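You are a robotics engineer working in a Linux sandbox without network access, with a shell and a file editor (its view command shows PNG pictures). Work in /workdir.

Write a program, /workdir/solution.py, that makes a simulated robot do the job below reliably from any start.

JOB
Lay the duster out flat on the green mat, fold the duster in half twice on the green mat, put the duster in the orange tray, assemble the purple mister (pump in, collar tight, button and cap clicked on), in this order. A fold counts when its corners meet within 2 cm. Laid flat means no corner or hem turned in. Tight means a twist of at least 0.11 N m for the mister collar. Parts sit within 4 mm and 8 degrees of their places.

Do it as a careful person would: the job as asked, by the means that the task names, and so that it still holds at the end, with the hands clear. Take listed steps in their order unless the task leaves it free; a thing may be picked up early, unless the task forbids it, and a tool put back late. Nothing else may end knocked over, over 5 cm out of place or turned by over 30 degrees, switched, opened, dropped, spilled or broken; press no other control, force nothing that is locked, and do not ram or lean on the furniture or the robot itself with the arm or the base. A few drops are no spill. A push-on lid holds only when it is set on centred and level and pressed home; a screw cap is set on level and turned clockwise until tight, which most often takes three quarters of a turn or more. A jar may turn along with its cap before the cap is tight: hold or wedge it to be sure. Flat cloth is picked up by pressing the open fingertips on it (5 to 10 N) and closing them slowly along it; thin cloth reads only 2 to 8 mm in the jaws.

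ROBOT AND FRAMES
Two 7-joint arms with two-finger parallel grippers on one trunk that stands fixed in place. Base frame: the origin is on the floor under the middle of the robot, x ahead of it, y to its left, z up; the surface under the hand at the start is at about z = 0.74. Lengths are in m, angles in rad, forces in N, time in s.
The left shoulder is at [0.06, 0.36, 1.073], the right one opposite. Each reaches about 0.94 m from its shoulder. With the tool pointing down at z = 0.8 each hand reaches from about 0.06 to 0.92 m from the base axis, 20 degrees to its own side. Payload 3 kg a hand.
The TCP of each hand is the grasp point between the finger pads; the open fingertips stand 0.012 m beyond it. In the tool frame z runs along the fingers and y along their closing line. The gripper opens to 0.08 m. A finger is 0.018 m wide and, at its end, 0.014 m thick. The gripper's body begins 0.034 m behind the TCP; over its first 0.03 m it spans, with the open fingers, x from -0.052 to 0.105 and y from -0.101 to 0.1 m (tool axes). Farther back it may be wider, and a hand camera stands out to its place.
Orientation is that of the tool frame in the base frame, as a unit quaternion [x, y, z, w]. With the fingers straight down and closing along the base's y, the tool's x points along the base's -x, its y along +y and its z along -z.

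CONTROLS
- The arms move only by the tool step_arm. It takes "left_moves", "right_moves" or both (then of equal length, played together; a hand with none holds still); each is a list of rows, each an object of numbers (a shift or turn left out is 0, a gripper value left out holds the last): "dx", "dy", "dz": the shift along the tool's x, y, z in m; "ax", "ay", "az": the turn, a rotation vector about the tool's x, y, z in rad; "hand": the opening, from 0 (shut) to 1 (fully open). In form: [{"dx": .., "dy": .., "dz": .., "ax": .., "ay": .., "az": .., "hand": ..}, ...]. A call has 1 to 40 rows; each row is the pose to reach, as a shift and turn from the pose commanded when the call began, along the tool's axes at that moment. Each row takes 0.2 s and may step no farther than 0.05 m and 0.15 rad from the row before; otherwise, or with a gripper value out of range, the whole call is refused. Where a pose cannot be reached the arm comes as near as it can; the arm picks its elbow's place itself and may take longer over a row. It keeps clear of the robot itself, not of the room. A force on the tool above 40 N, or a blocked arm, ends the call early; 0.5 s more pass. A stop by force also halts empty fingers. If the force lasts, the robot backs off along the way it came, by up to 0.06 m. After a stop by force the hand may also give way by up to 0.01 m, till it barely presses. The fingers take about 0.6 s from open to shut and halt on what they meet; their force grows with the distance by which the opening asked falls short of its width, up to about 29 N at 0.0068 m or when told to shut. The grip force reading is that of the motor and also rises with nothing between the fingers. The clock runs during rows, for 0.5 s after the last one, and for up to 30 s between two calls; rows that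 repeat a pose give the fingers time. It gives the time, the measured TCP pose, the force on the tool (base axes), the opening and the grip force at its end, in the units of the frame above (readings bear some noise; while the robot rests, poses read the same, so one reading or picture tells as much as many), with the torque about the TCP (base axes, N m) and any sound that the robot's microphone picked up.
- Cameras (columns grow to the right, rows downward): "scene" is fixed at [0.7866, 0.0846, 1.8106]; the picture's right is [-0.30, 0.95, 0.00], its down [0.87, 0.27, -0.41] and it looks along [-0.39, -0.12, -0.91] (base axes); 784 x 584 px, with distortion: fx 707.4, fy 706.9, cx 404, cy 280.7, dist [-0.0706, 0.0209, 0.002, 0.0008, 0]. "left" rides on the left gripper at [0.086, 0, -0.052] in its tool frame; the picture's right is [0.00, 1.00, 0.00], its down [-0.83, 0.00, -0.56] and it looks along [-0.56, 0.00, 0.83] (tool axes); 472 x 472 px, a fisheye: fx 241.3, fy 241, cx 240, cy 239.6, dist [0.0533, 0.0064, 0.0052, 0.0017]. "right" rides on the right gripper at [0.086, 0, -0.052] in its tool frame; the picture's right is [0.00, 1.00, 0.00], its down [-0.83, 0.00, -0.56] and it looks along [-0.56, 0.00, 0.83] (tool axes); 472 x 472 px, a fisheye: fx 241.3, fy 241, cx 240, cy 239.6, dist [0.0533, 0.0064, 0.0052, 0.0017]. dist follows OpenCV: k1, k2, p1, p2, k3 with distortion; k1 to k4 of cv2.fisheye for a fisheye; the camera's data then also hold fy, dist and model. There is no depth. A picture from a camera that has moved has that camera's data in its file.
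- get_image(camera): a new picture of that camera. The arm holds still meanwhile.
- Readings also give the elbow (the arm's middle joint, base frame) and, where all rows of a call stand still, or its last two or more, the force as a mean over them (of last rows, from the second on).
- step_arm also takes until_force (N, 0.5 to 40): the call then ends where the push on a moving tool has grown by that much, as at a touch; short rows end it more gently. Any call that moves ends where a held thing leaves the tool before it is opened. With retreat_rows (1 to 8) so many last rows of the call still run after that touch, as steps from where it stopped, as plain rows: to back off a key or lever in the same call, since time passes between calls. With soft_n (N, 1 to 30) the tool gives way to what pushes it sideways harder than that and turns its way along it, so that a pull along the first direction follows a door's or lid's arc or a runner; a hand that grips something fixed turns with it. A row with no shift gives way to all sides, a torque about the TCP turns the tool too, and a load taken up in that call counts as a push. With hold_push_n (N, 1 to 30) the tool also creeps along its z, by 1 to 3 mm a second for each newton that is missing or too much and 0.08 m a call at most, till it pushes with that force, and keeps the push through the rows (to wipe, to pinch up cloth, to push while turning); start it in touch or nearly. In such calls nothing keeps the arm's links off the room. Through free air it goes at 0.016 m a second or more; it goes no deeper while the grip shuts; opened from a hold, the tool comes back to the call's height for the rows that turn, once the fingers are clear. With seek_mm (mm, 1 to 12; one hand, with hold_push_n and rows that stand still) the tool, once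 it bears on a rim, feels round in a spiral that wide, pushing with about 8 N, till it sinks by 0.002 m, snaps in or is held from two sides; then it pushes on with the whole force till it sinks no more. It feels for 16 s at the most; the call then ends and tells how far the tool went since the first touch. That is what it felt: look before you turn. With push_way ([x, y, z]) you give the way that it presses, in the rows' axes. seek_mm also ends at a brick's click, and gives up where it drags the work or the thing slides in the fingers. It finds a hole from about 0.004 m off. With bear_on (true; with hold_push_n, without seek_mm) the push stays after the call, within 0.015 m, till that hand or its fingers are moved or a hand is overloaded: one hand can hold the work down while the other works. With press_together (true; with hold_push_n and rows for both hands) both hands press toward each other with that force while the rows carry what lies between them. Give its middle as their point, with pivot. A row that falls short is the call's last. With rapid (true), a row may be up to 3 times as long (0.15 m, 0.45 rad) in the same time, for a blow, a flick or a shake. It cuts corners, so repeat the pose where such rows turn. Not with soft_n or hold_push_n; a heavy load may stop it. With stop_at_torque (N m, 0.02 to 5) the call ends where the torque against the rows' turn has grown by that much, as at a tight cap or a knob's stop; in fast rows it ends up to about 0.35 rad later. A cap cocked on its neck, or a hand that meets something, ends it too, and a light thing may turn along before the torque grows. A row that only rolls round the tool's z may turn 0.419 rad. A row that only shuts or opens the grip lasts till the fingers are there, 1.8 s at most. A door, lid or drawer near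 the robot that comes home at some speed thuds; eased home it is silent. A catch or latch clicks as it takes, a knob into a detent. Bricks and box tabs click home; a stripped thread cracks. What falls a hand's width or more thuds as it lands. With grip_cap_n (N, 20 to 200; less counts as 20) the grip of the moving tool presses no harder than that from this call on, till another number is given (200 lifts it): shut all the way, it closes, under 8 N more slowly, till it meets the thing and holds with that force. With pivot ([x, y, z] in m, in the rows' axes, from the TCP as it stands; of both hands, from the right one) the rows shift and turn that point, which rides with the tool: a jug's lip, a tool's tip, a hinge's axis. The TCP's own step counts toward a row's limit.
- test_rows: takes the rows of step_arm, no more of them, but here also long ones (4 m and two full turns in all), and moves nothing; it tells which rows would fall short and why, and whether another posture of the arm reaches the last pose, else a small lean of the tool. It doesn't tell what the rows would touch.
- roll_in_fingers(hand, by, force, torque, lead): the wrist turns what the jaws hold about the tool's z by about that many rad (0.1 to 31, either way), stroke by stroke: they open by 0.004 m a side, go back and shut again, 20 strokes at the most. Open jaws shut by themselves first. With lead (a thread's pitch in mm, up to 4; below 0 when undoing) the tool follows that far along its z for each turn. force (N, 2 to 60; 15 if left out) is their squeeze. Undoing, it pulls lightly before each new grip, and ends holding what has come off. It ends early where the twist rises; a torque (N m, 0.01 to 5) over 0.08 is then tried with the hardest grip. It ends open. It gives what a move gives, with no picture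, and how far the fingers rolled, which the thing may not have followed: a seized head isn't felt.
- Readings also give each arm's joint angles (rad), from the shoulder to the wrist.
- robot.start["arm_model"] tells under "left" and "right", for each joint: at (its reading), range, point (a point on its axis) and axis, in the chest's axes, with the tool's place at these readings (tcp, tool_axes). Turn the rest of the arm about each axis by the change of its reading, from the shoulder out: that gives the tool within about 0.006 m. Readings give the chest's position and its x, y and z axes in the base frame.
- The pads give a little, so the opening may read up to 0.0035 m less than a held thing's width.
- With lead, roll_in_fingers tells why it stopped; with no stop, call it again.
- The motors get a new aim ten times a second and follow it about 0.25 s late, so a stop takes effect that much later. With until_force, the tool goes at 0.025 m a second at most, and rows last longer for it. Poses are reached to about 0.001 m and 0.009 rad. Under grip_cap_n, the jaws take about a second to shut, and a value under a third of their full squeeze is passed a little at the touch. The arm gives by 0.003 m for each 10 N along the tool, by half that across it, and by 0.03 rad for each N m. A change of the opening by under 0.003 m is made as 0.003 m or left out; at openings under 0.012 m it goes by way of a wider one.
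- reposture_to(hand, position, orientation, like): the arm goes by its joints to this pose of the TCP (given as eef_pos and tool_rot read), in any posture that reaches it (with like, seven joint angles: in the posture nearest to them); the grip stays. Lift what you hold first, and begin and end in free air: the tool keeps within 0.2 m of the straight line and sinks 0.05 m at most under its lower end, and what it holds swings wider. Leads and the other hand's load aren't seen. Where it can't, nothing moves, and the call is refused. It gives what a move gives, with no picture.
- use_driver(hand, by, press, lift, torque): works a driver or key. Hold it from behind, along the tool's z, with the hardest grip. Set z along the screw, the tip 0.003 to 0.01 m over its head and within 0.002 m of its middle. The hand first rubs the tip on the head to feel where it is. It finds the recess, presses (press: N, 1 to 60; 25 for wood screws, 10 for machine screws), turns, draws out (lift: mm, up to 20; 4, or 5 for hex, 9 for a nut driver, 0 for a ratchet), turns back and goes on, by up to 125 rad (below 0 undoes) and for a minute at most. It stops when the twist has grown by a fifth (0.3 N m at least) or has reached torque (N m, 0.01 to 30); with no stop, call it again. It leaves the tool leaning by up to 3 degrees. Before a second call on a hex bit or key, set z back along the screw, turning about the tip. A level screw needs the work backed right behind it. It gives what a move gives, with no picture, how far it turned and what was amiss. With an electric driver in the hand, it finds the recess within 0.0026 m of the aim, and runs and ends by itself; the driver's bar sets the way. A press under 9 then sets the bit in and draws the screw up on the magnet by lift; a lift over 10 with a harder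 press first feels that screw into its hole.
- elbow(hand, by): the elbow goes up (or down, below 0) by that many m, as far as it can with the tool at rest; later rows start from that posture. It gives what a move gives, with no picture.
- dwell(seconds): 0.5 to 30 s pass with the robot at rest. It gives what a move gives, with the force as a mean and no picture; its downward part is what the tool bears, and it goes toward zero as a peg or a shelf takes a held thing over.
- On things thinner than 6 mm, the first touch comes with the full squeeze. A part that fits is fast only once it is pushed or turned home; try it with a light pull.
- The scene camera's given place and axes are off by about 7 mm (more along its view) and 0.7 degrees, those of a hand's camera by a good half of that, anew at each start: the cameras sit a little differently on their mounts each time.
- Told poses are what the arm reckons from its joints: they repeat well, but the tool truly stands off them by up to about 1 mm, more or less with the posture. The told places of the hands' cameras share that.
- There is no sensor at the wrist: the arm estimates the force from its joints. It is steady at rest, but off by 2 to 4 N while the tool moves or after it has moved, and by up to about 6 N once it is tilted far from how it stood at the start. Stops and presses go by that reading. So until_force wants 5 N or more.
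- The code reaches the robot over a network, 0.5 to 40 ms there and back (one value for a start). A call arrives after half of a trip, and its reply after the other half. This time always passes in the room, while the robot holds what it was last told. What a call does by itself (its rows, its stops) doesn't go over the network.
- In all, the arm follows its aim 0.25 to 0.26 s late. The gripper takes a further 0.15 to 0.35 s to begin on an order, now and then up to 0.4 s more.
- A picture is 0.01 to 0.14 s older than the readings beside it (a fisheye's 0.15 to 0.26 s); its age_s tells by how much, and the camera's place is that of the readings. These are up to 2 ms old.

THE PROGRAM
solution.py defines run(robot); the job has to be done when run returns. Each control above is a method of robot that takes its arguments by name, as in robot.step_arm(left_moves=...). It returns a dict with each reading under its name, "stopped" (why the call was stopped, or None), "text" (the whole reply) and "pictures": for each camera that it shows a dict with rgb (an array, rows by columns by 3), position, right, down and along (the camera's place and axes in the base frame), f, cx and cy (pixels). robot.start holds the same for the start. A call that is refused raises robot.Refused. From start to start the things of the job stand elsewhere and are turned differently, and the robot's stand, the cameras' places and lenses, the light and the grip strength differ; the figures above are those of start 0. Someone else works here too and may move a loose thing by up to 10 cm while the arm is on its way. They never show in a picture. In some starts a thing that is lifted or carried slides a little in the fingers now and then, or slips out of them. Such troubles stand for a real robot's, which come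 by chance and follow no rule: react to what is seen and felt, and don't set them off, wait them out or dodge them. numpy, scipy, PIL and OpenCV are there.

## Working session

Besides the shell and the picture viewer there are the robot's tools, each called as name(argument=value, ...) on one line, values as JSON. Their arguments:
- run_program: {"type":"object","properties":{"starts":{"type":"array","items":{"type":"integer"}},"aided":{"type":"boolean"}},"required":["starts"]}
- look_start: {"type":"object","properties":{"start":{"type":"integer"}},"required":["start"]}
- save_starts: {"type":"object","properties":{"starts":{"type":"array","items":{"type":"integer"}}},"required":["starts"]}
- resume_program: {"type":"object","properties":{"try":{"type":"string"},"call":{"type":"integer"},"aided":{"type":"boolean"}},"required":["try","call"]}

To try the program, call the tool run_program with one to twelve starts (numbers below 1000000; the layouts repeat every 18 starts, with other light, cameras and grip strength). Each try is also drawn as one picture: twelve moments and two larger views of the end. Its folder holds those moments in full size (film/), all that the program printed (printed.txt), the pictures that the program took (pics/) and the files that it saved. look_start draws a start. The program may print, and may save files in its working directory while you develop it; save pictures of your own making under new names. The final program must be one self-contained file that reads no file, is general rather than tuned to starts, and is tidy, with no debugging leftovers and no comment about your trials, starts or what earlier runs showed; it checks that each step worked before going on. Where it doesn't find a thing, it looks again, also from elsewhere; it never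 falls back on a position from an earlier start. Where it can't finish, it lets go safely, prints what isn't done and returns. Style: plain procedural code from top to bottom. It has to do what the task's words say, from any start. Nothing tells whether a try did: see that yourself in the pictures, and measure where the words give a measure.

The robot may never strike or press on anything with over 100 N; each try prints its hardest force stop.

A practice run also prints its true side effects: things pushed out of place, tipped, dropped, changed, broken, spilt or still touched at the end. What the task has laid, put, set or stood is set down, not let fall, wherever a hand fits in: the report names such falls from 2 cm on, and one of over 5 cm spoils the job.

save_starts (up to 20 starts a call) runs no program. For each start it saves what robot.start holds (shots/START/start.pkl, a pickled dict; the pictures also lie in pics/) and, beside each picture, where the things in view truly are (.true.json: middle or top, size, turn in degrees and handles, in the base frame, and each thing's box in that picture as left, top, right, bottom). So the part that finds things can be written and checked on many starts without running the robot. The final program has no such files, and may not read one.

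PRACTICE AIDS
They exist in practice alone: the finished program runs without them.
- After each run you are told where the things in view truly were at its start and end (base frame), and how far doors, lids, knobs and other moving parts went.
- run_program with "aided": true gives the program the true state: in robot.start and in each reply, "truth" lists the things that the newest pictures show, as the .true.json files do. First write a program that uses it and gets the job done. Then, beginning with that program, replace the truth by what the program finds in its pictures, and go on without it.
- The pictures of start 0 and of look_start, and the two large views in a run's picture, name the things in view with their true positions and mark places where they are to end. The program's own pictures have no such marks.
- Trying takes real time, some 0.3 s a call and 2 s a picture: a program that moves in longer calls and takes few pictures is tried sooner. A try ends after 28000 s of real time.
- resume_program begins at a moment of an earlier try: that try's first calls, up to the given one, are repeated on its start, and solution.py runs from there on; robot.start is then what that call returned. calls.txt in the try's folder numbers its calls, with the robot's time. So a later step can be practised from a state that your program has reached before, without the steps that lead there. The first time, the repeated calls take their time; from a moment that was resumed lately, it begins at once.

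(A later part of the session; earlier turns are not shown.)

View /workdir/runs/101_start110/film.png

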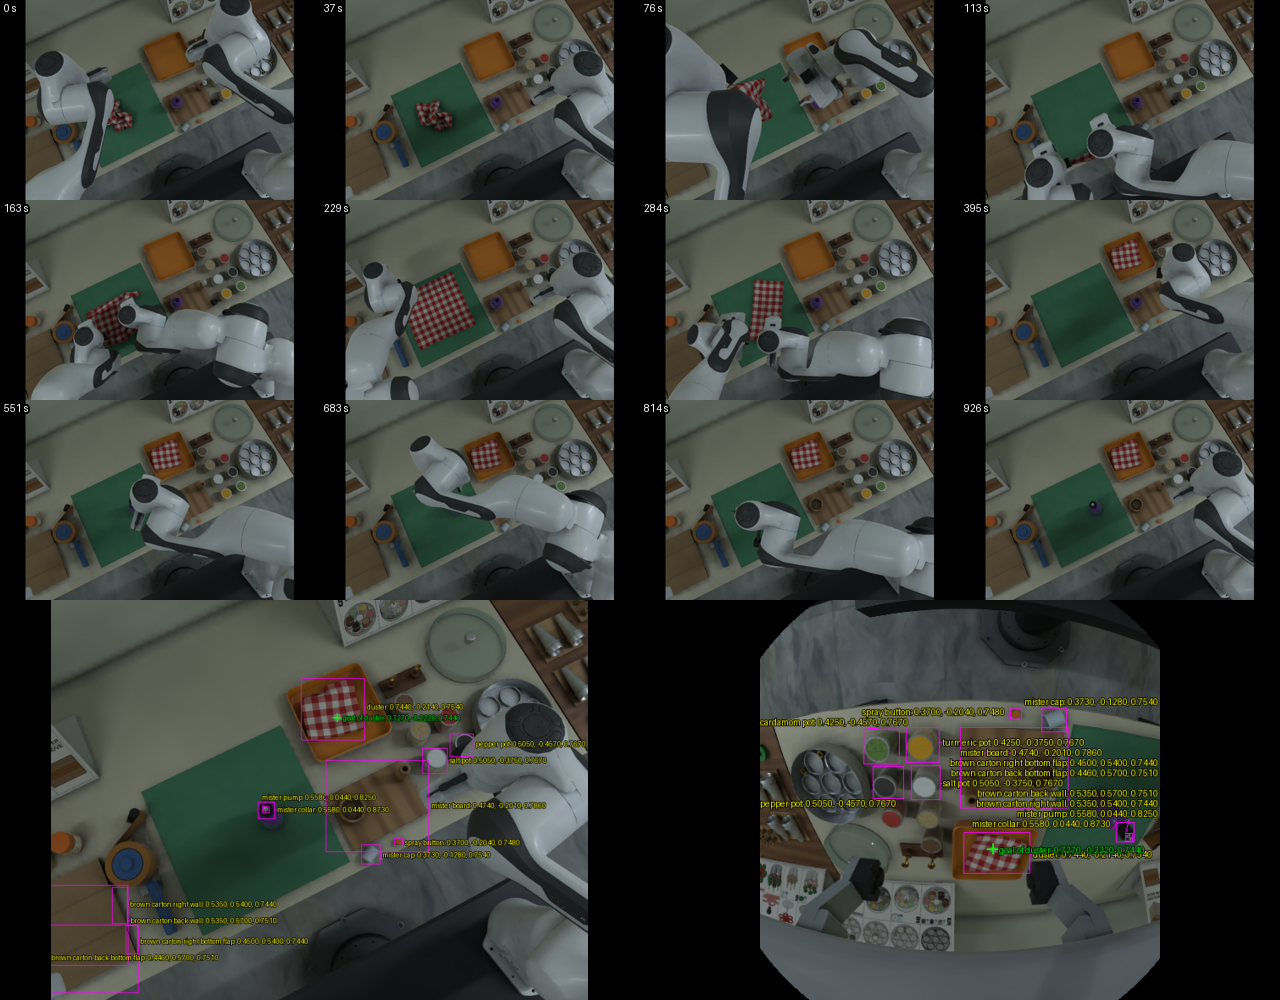

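View /workdir/runs/101_start100/film.png

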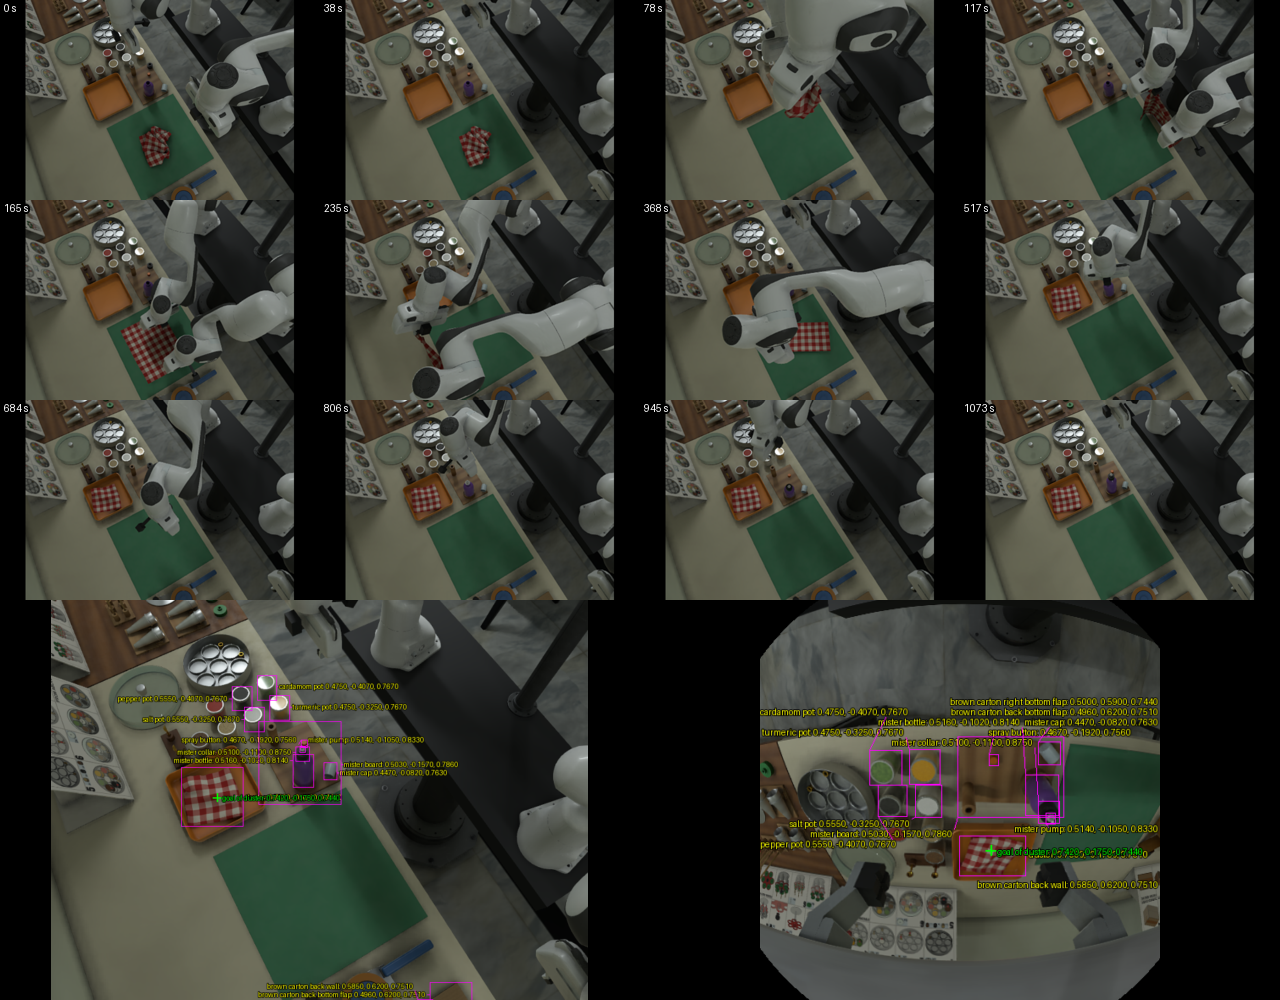

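```bash
cd /workdir && sed -n '/^def carry/,/^def set_on/p' solution.py; sed -n '/^def on_bottle/,/^def /p' solution.py; grep -n "^SEAT\|^COLLAR_\|^BOTTLE_TOP" solution.py; awk '$2>455 && $2<1075' runs/101_start100/calls.txt | awk '$4!="step_arm"{printf "%s:%s:%s ",$1,$2,substr($4,1,3)}'; echo; ls runs/101_start110/pics | grep png | awk -F_ '$1>300 && $1<470' | tr '\n' ' '
```

```text
def carry(hand, kind, held, goal):
    """Over everything to the goal. Tells whether the part is still in the hand there."""
    here = tool(hand)
    turning = np.linalg.norm((goal - here)[4:]) > 0.3
    height = max(safe_height(kind, here, held), safe_height(kind, goal, held)) + (0.08 if turning else 0.04)
    stop = creep(hand, raised(hand, here, height), step=0.04) or travel({hand: goal}, height, step=0.04, turn=0.14, rest=1)
    return not stop and has_something(hand)


def holding_pose(hand, held, place, pitch, yaws):
    """The pose that holds the part's middle at this place, with the yaw that the arm takes most easily."""
    poses = []
    for yaw in yaws:
        q = pose([0.0, 0.0], 0.0, yaw, pitch)
        q = unwound(hand, shifted(q, place - axes(q) @ held[:3]))
        joints = [posture_by_bottle(hand, shifted(q, [0, 0, up])) for up in (0.0, 0.12)] if can_reach(hand, q) else [None]
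        if all(one is not None for one in joints):
            low, high = np.array(now["arm_model"][hand]["range"]).T
            poses.append((min(np.minimum(joints[0] - low, high - joints[0]).min(), 0.6) - 0.05 * abs(q[3] - tool(hand)[3]), q))
    return max(poses, key=lambda one: one[0])[1] if poses else None


def open_place():
    return at_mat(np.clip(0.55 - now["mat"][0], -0.1, 0.1), -0.07)


def put_on_mat(hand, kind, held):
    """Set the part down in the open: upright if the hand can do that, else on its side and with its closed end to the left."""
    held = held * [1, 0, 1, 1, 1, 1]
    pitch = np.clip(upright_pitch(held), -0.42, 0.8)
    if kind == "pump" or abs(upright_pitch(held) - pitch) > 0.15:
        pitch = lying_pitch(held) if can_lay_down(held) else np.clip(np.arcsin(axes(tool(hand))[2, 0]), -0.42, 0.8)
    pitch = 0.0 if abs(held[4]) > 0.9 else pitch
    way = np.pi / 2 - bearing(axes(pose([0, 0], 0, 0, pitch)) @ held[3:])
    for turns in ([0.0], [-0.6, 0.6], [-1.2, 1.2], [-2.0, 2.0, np.pi]):
        q = holding_pose(hand, held, np.r_[open_place(), 0.76], pitch, way + np.array(turns))
        if q is not None:
            carry(hand, kind, held, shifted(q, [0, 0, 0.05]))
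            break
    q = tool(hand)
    creep(hand, shifted(q, [0, 0, MAT_TOP - 0.001 - part_points(kind, out_of_hand(q, held))[:, 2].min()]), until_force=5)
    release(hand, kind, held)


def push(hand, force, rows=6):
    """Press straight down where the hand is. Tells whether something snapped."""
    order("step_arm", **{hand + "_moves": [{}] * rows}, hold_push_n=force, push_way=(-UP @ axes(tool(hand))).tolist())
    return "snap" in now["text"]


def look_at_held(hand, kind, held):
    """A picture, and where it shows the upright part to be."""
    shot, felt = picture(hand), out_of_hand(tool(hand), held)
    part = fit_part([shot], kind, felt, (0.0012, 0.0012, 0.005, 0.08 if kind == "pump" else 0.02), (10, 6, 3), (2, 1.5))[0]
    return shot, part


def feel_home(hand, kind, q):
    """Lower the part. Where it stops short of its seat, lift it a little and try the likeliest spot that is left."""
    line = np.arange(-0.007, 0.007, 0.0001)
    spots = np.stack(np.meshgrid(line, line, indexing="ij"), -1)
    spread = 0.002 + 0.0015 * np.linalg.norm(q[4:])
    chance = (1 + (spots @ heading(q[3]) / spread) ** 2 + (spots @ heading(q[3] + np.pi / 2) / 0.0008) ** 2) ** -2.5
    height = RIM[kind]
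    for _ in range(32 if kind == "button" else 12):
        best = np.argmax(ndimage.gaussian_filter(chance, TOLERANCE[kind] / 0.0002))
        aim = shifted(q, spots.reshape(-1, 2)[best])
        settle(hand, shifted(aim, [0, 0, height]))
        creep(hand, shifted(aim, [0, 0, -0.005]), step=0.003, until_force=5)
        snapped = "snap" in now["text"]
        if not snapped and kind != "pump" and tool(hand)[2] < q[2] + {"collar": 0.014, "button": 0.005, "cap": 0.0055}[kind]:
            snapped = push(hand, 8 if kind == "collar" else 15)
        if snapped or (kind in ("pump", "collar") and tool(hand)[2] < q[2] + 0.004):
            return True
        if not has_something(hand) or (kind == "cap" and tool(hand)[2] > q[2] + 0.025):
            break
        chance *= 1 - 0.85 * np.exp(-(np.linalg.norm(spots - (tool(hand) - q)[:2], axis=-1) / TOLERANCE[kind]) ** 4)
        height = min(RIM[kind], tool(hand)[2] - q[2] + 0.003)
        creep(hand, np.r_[tool(hand)[:2], q[2] + height, q[3:]])
    return False


def set_on(hand, kind, held):
def on_bottle(shots, kind):
    """The part as it sits on the bottle, or None."""
    part, share = fit_part(shots, kind + " on", seat(kind), (0.003, 0.003, 0.008, 0.15), (6, 4, 2, 1.5))
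    return part if share > 0.5 else None


def look_for_bottle():
1314:SEAT = {"pump": 0.881, "collar": 0.8745, "button": 0.899, "cap": 0.8955}
1315:COLLAR_TIGHT = 0.8685
282:457.1:rep 284:458.1:get 286:462.0:rep 288:462.9:get 290:465.8:rep 292:466.7:get 294:470.0:rep 296:471.0:get 298:474.5:rep 300:475.4:get 302:478.1:rep 304:479.1:get 308:495.9:rep 310:497.3:get 317:507.6:rep 319:509.6:get 321:514.6:get 377:572.7:rep 383:580.7:rep 385:582.1:get 387:584.9:rep 389:585.9:get 391:588.7:rep 393:589.7:get 395:593.3:rep 397:594.2:get 399:597.0:rep 401:597.9:get 405:623.7:rep 407:625.6:get 412:634.7:rep 419:647.4:rep 421:648.9:get 423:651.6:rep 425:652.7:get 427:655.6:rep 429:656.6:get 431:660.1:rep 433:661.1:get 435:664.0:rep 437:665.0:get 441:687.7:rep 443:689.7:get 453:704.7:rep 455:706.1:get 457:708.9:rep 459:709.8:get 461:712.7:rep 463:713.7:get 465:717.2:rep 467:718.2:get 469:721.0:rep 471:721.9:get 475:744.8:rep 477:746.7:get 482:757.7:rep 484:759.1:get 487:761.5:get 489:766.5:get 495:779.2:rep 497:780.7:get 499:783.5:rep 501:784.5:get 503:787.0:rep 505:788.0:get 507:791.5:rep 509:792.4:get 511:795.2:rep 513:796.2:get 517:813.4:rep 519:815.1:get 524:824.1:rep 526:825.8:get 528:828.1:get 537:842.7:rep 539:843.6:get 541:846.5:rep 543:847.4:get 545:849.9:rep 547:850.9:get 549:854.4:rep 551:855.4:get 553:858.2:rep 555:859.1:get 557:861.4:rep 610:932.6:rep 612:933.6:get 614:936.4:rep 616:937.4:get 618:940.0:rep 620:941.0:get 622:944.5:rep 624:945.5:get 626:948.1:rep 628:949.1:get 630:951.4:rep 705:1048.9:rep 707:1049.8:get 709:1052.7:rep 711:1053.6:get 713:1056.1:rep 715:1057.1:get 717:1060.6:rep 719:1061.7:get 721:1064.4:rep 723:1065.3:get 726:1072.2:rep 
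304_right.png 311_right.png 313_right.png 324_right.png 328_right.png 332_right.png 336_right.png 340_right.png 347_right.png 356_right.png 359_right.png 361_right.png 433_right.png 437_right.png 442_right.png 446_right.png 450_right.png 455_right.png 457_right.png 460_right.png 464_right.png 466_right.png 
```

```bash
cd /workdir && python3 - <<'EOF'
import cv2,glob,json,numpy as np,os
def sheet(run,lo,hi,out,maxn):
    fs=[f for f in sorted(glob.glob(f'runs/{run}/pics/*.png'),key=lambda f:int(os.path.basename(f).split('_')[0])) if lo<=int(os.path.basename(f).split('_')[0])<=hi]
    fs=[fs[int(i)] for i in np.linspace(0,len(fs)-1,min(maxn,len(fs)))]
    ims=[]
    for f in fs:
        im=cv2.resize(cv2.imread(f),(310,310)); im=np.clip(im*(110/im.mean()),0,255).astype(np.uint8); cv2.putText(im,os.path.basename(f)[:-4],(4,14),0,0.5,(0,255,255),1); ims.append(im)
    while len(ims)%6: ims.append(np.zeros_like(ims[0]))
    cv2.imwrite(out,np.vstack([np.hstack(ims[i:i+6]) for i in range(0,len(ims),6)]))
sheet('101_start110',322,445,'v/a.png',12); sheet('101_start100',330,800,'v/b.png',30)
EOF
```

```text
(no output)
```

View /workdir/v/a.png

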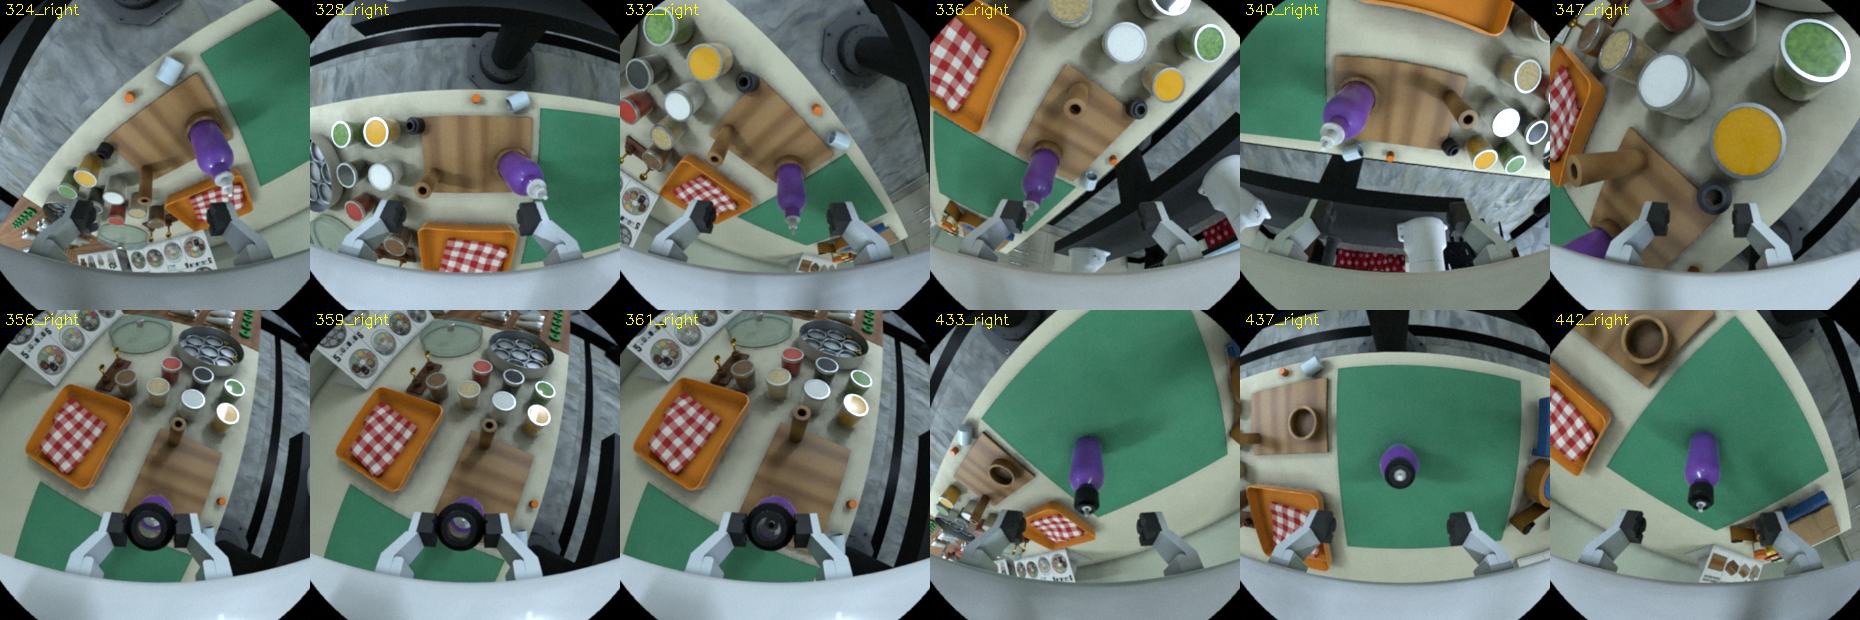

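View /workdir/v/b.png

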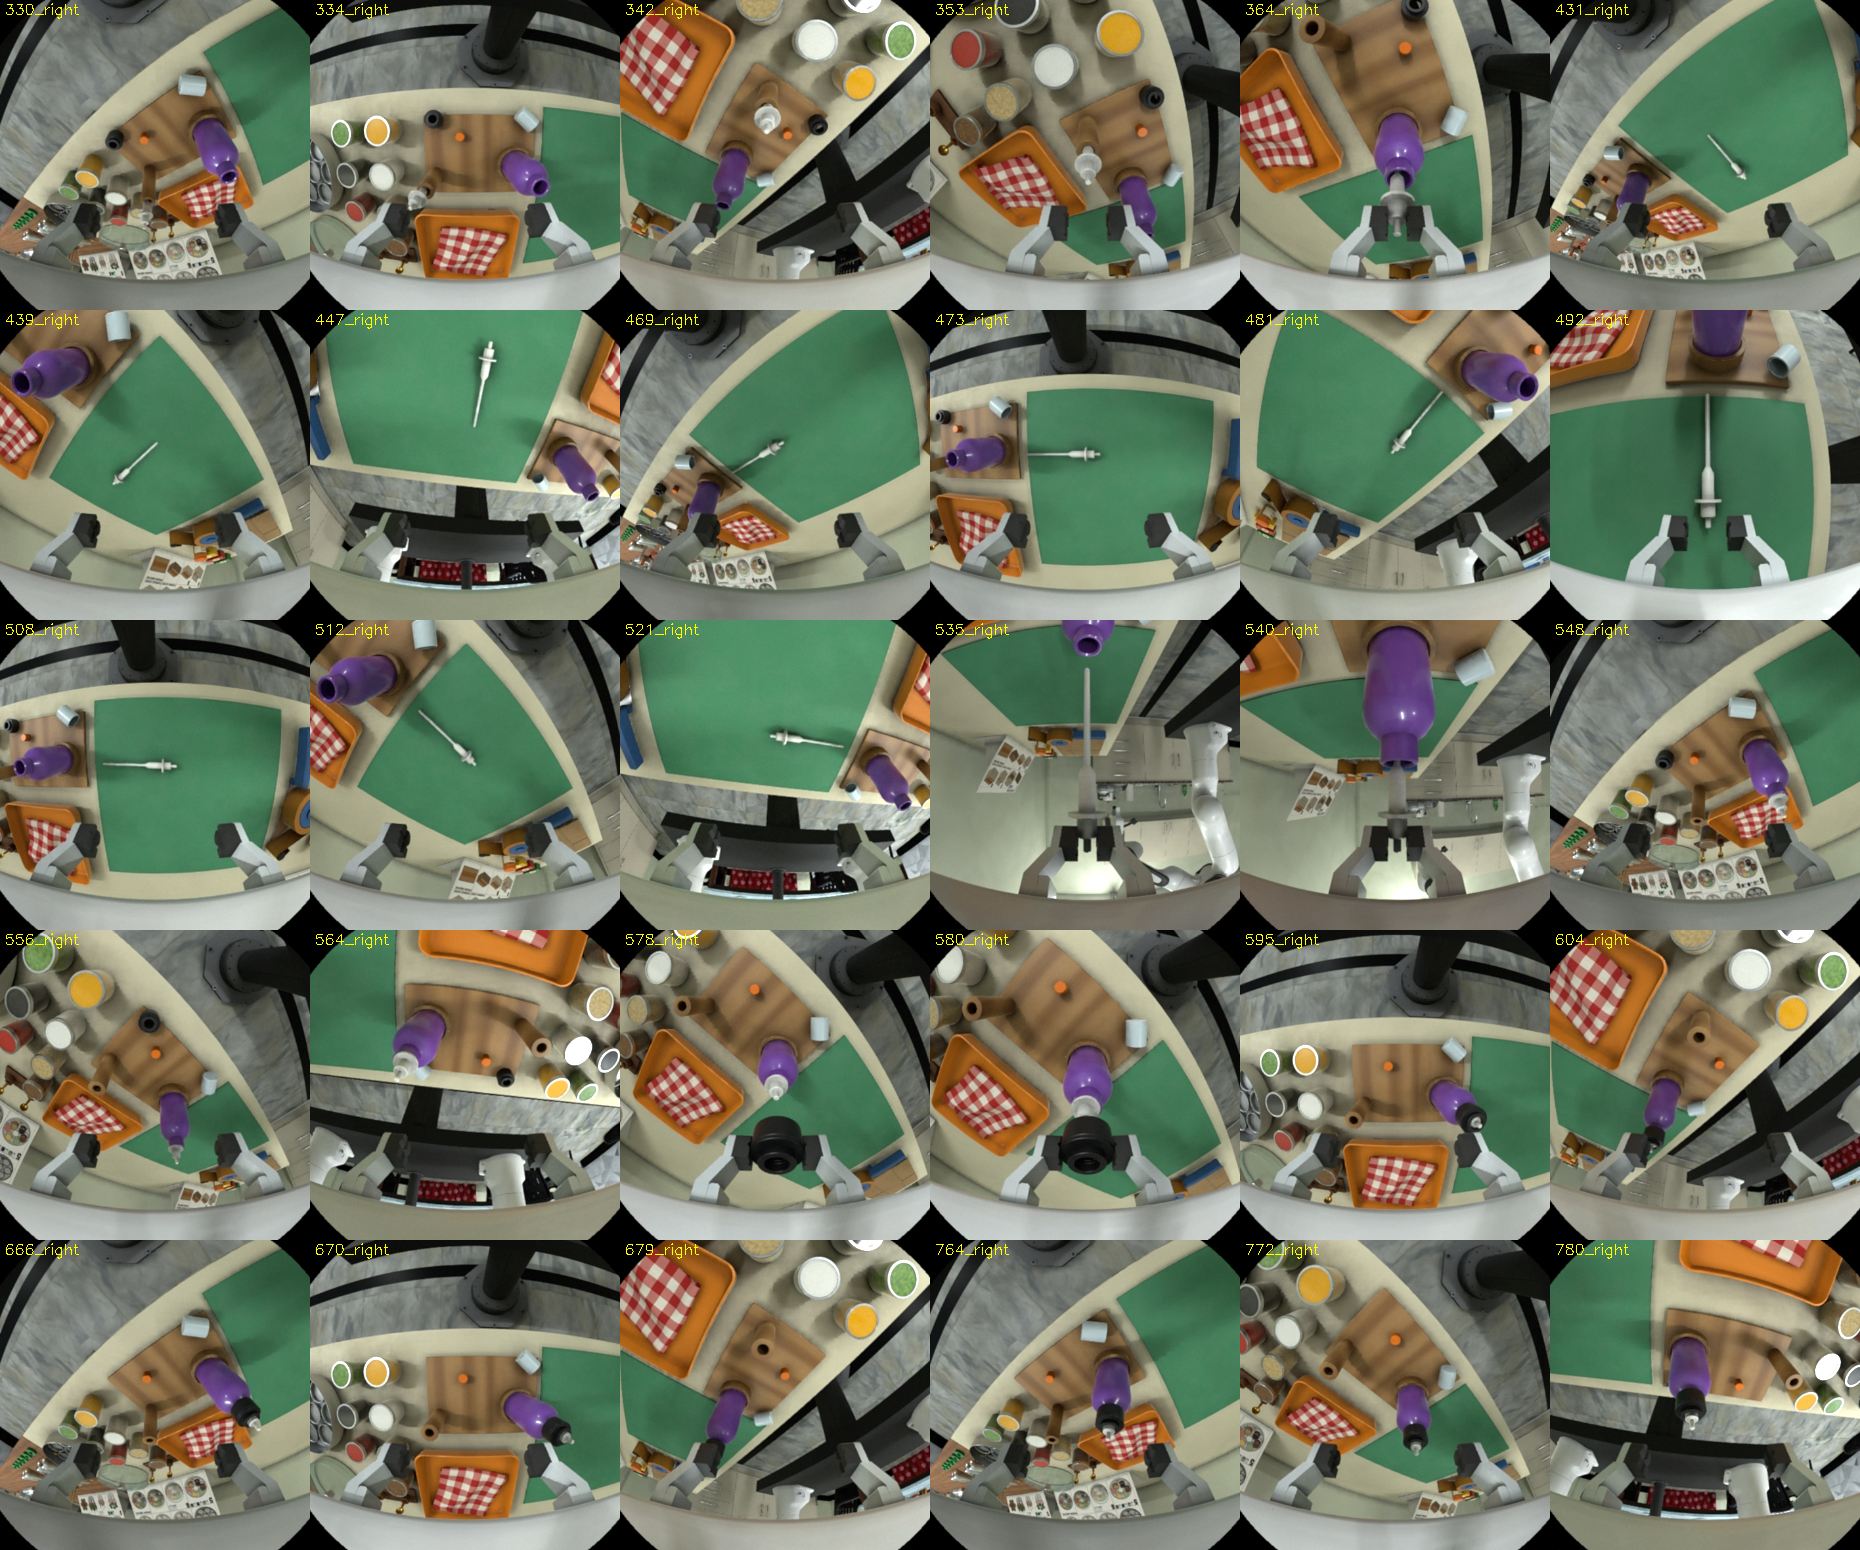

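```bash
cd /workdir && cat > /tmp/ver.py <<'EOF'
import cv2,glob,numpy as np,os,re
def pics(k):
    d=f'runs/101_start{k}'
    fs=sorted(glob.glob(d+'/pics/*.png'),key=lambda f:int(os.path.basename(f).split('_')[0])); fs=[f for f in fs if int(os.path.basename(f).split('_')[0])>0]
    ts=[float(l.split()[1]) for l in open(d+'/calls.txt') if 'get_image' in l]
    assert len(fs)==len(ts),(k,len(fs),len(ts))
    ev=[(float(m[0]),m[1]) for m in re.findall(r'(\d+) s: (.*)\.',open(d+'/printed.txt').read())]
    return fs,np.array(ts),ev
def tile(f,lab,half):
    im=cv2.imread(f); im=np.clip(im*(105/im.mean()),0,255).astype(np.uint8); r=im[...,2].astype(int); m=((r>1.6*im[...,1])&(im[...,0]>0.6*im[...,1])&(r>50)).astype(np.uint8)
    m=cv2.morphologyEx(m,cv2.MORPH_CLOSE,np.ones((15,15))); n,l,s,c=cv2.connectedComponentsWithStats(m); cx,cy=c[1+np.argmax(s[1:,4])] if n>1 else (236,236)
    t=cv2.resize(cv2.getRectSubPix(im,(2*half,2*half),(float(cx),float(cy))),(190,190),interpolation=cv2.INTER_CUBIC); cv2.putText(t,lab,(3,13),0,0.45,(0,255,255),1); return t
cols=[]
for k in (100,101,102,103,105,106,108,109,110,111):
    fs,ts,ev=pics(k); col=[]
    for key,half in (('flat',125),('folded',70),('in the tray',70),('cap is on',200)):
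        t=[e[0] for e in ev if key in e[1]]
        if key=='cap is on': col.append(cv2.resize(cv2.imread(fs[-3]),(190,190)))
        else: col.append(tile(fs[np.where(ts<=t[-1]+0.6)[0][-1]],f'{k} {key}',half))
    cols.append(np.vstack(col))
rows=[np.hstack(cols)]
for k in (104,107):
    fs,ts,ev=pics(k); ids=[i for i,f in enumerate(fs) if 'left' in f and i>12]
    for part in np.array_split(np.array(ids)[np.linspace(0,len(ids)-1,20).astype(int)],2): rows.append(np.hstack([tile(fs[i],f'{k} {ts[i]:.0f}s',135) for i in part]))
cv2.imwrite('v/a.png',np.vstack(rows))
EOF
python3 /tmp/ver.py
```

```text
(no output)
```

View /workdir/v/a.png

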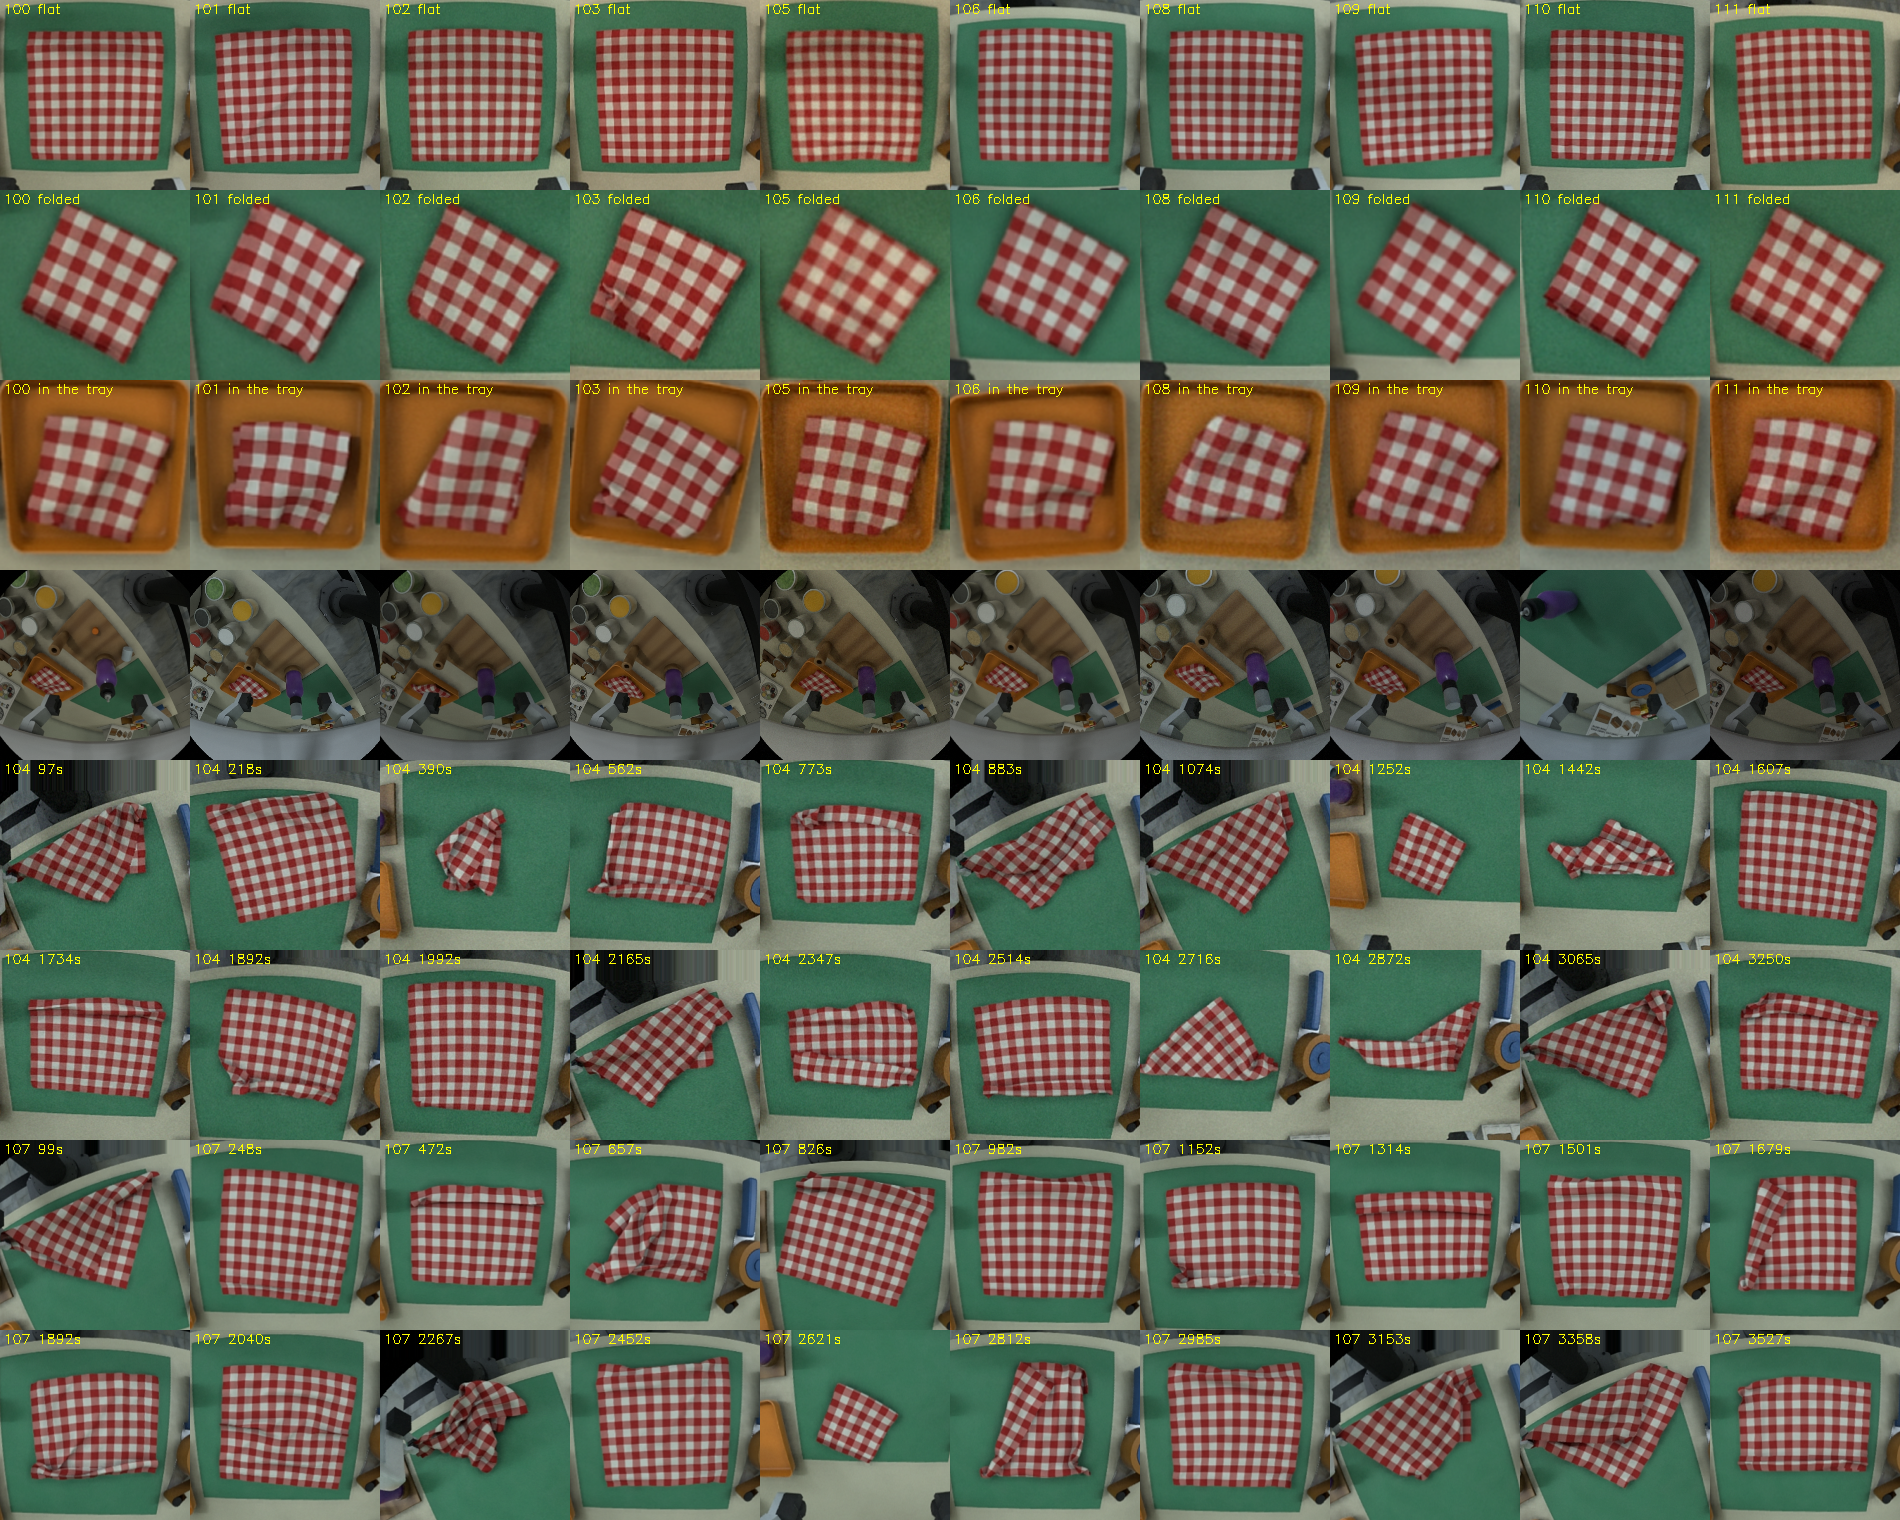

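```bash
cd /workdir && cmp solution.py dev/final1.py && echo same; grep -n "DUSTER_TIME\|MISTER_TIME" src/*.py; echo ----; grep -n "def feel_home" -A48 src/70_mister_move.py; echo ----; grep -n "def put_duster_away" -A70 src/*.py | cut -c1-220
```

```text
same
src/50_cloth_move.py:11:DUSTER_TIME = 9600              # after so many seconds of real time no new attempt is begun
src/50_cloth_move.py:384:        if time_spent() > DUSTER_TIME:
src/50_cloth_move.py:683:    while time_spent() < DUSTER_TIME:
src/50_cloth_move.py:692:            if corner and corner["gap"] < (0.0265 if time_spent() < 0.88 * DUSTER_TIME else 0.036):
src/70_mister_move.py:11:MISTER_TIME = DUSTER_TIME + 1400
src/70_mister_move.py:450:        if time_spent() > MISTER_TIME:
----
305:def feel_home(hand, kind, q):
306-    """Lower the part. Where it stops short of its seat, lift it a little and try the likeliest spot that is left."""
307-    line = np.arange(-0.007, 0.007, 0.0001)
308-    spots = np.stack(np.meshgrid(line, line, indexing="ij"), -1)
309-    spread = 0.002 + 0.0015 * np.linalg.norm(q[4:])
310-    chance = (1 + (spots @ heading(q[3]) / spread) ** 2 + (spots @ heading(q[3] + np.pi / 2) / 0.0008) ** 2) ** -2.5
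311-    height = RIM[kind]
312-    for _ in range(32 if kind == "button" else 12):
313-        best = np.argmax(ndimage.gaussian_filter(chance, TOLERANCE[kind] / 0.0002))
314-        aim = shifted(q, spots.reshape(-1, 2)[best])
315-        settle(hand, shifted(aim, [0, 0, height]))
316-        creep(hand, shifted(aim, [0, 0, -0.005]), step=0.003, until_force=5)
317-        snapped = "snap" in now["text"]
318-        log("PECK", kind, ((aim - q)[:2] * 1000).round(1), ((tool(hand) - q)[:3] * 1000).round(1), snapped)  #dev
319-        if not snapped and kind != "pump" and tool(hand)[2] < q[2] + {"collar": 0.014, "button": 0.005, "cap": 0.0055}[kind]:
320-            snapped = push(hand, 8 if kind == "collar" else 15)
321-            log("PUSHED", kind, ((tool(hand) - q)[:3] * 1000).round(1), now[hand + "_force"], snapped)  #dev
322-        if snapped or (kind in ("pump", "collar") and tool(hand)[2] < q[2] + 0.004):
323-            return True
324-        if not has_something(hand) or (kind == "cap" and tool(hand)[2] > q[2] + 0.025):
325-            break
326-        chance *= 1 - 0.85 * np.exp(-(np.linalg.norm(spots - (tool(hand) - q)[:2], axis=-1) / TOLERANCE[kind]) ** 4)
327-        height = min(RIM[kind], tool(hand)[2] - q[2] + 0.003)
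328-        creep(hand, np.r_[tool(hand)[:2], q[2] + height, q[3:]])
329-    return False
330-
331-
332-def set_on(hand, kind, held):
333-    """Bring the part over the bottle, aim by the hand's camera, and lower it to its seat.
334-    Returns whether it got there, and how it is held."""
335-    above = 0.135 if kind == "pump" else RIM[kind] + 0.04
336-    yaws = np.arange(0.0, 2 * np.pi, np.pi / 8)
337-    for _ in range(3):
338-        q = holding_pose(hand, held, seat(kind)[:3], upright_pitch(held), yaws)
339-        if q is None or not carry(hand, kind, held, shifted(q, [0, 0, above])):
340-            return False, held
341-        first, part = look_at_held(hand, kind, held)
342-        seen = into_hand(tool(hand), part)
343-        if np.linalg.norm((seen - held)[[0, 2]]) < 0.004 and abs(upright_pitch(seen) - upright_pitch(held)) < 0.035:
344-            break
345-        held, yaws = np.r_[seen[0], 0.0, seen[2], unit(seen[3:] * [1, 0, 1])], [q[3]]
346-    creep(hand, shifted(q, [0, 0, RIM[kind]]), rest=1, until_force=6)
347-    if not has_something(hand) or tool(hand)[2] > q[2] + RIM[kind] + 0.012:
348-        return False, held
349-    second, part = look_at_held(hand, kind, held)
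350-    name, z = ("bottle", BOTTLE_TOP) if kind in ("pump", "collar") else ("collar on", COLLAR_TIGHT)
351-    target, share = fit_part([first, second], name, np.r_[now["bottle"][:2], z, UP], (0.0015, 0.0015, 0.0006, 0.003), (8, 4, 2), (2, 1.5))
352-    log("AIM", kind, q.round(3), ((target - now["bottle"])[:2] * 1000).round(1), round(share, 2), error_of(name, target), "survey", error_of("bottle", now["bottle"]))  #dev
353-    if share < 0.2:
----
src/50_cloth_move.py:680:def put_duster_away():
src/50_cloth_move.py-681-    """Lay the duster flat, fold it twice and put it in the tray. What fails is begun again. Returns what isn't done, or None."""
src/50_cloth_move.py-682-    view, problem = find_duster(), "the duster is not laid flat"
src/50_cloth_move.py-683-    while time_spent() < DUSTER_TIME:
src/50_cloth_move.py-684-        view = lay_flat(view)
src/50_cloth_move.py-685-        if view is None:
src/50_cloth_move.py-686-            return "the duster is not laid flat"
src/50_cloth_move.py-687-        log("RESULT flat", now["npic"], "call", now["calls"], "t", now["time"], truth("duster") and truth("duster")["lies_open"])  #dev
src/50_cloth_move.py-688-        report("the duster lies flat")
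src/50_cloth_move.py-689-        view, corner = fold_twice(view)
src/50_cloth_move.py-690-        problem = "the duster is not folded"
src/50_cloth_move.py-691-        for _ in range(2):
src/50_cloth_move.py-692-            if corner and corner["gap"] < (0.0265 if time_spent() < 0.88 * DUSTER_TIME else 0.036):
src/50_cloth_move.py-693-                report("the duster is folded twice")
src/50_cloth_move.py-694-                make_way_for("right")
src/50_cloth_move.py-695-                if look_for_tray() is None:
src/50_cloth_move.py-696-                    return "the tray is not to be found"
src/50_cloth_move.py-697-                if corner["gap"] > 0.016:
src/50_cloth_move.py-698-                    squeeze_corners(corner)
src/50_cloth_move.py-699-                    let_go(["right"], FULL_OPEN)
src/50_cloth_move.py-700-                    if now.get("peek"): picture("right"); log("RESULT neat", now["npic"], round(corner["gap"], 4), *gaps(LENGTHWISE))  #dev
src/50_cloth_move.py-701-                draw_into_tray(corner)
src/50_cloth_move.py-702-                view, problem = look_into_tray(), "the duster does not lie folded in the tray"
src/50_cloth_move.py-703-                log("RESULT tray", now["npic"], "call", now["calls"], *gaps(now["tray"][1]))  #dev
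src/50_cloth_move.py-704-                if view and lies_folded_in_tray(view):
src/50_cloth_move.py-705-                    report("the duster lies in the tray")
src/50_cloth_move.py-706-                    return None
src/50_cloth_move.py-707-                view = find_duster()
src/50_cloth_move.py-708-                corner = view and open_corner(view)
src/50_cloth_move.py-709-    return problem
```

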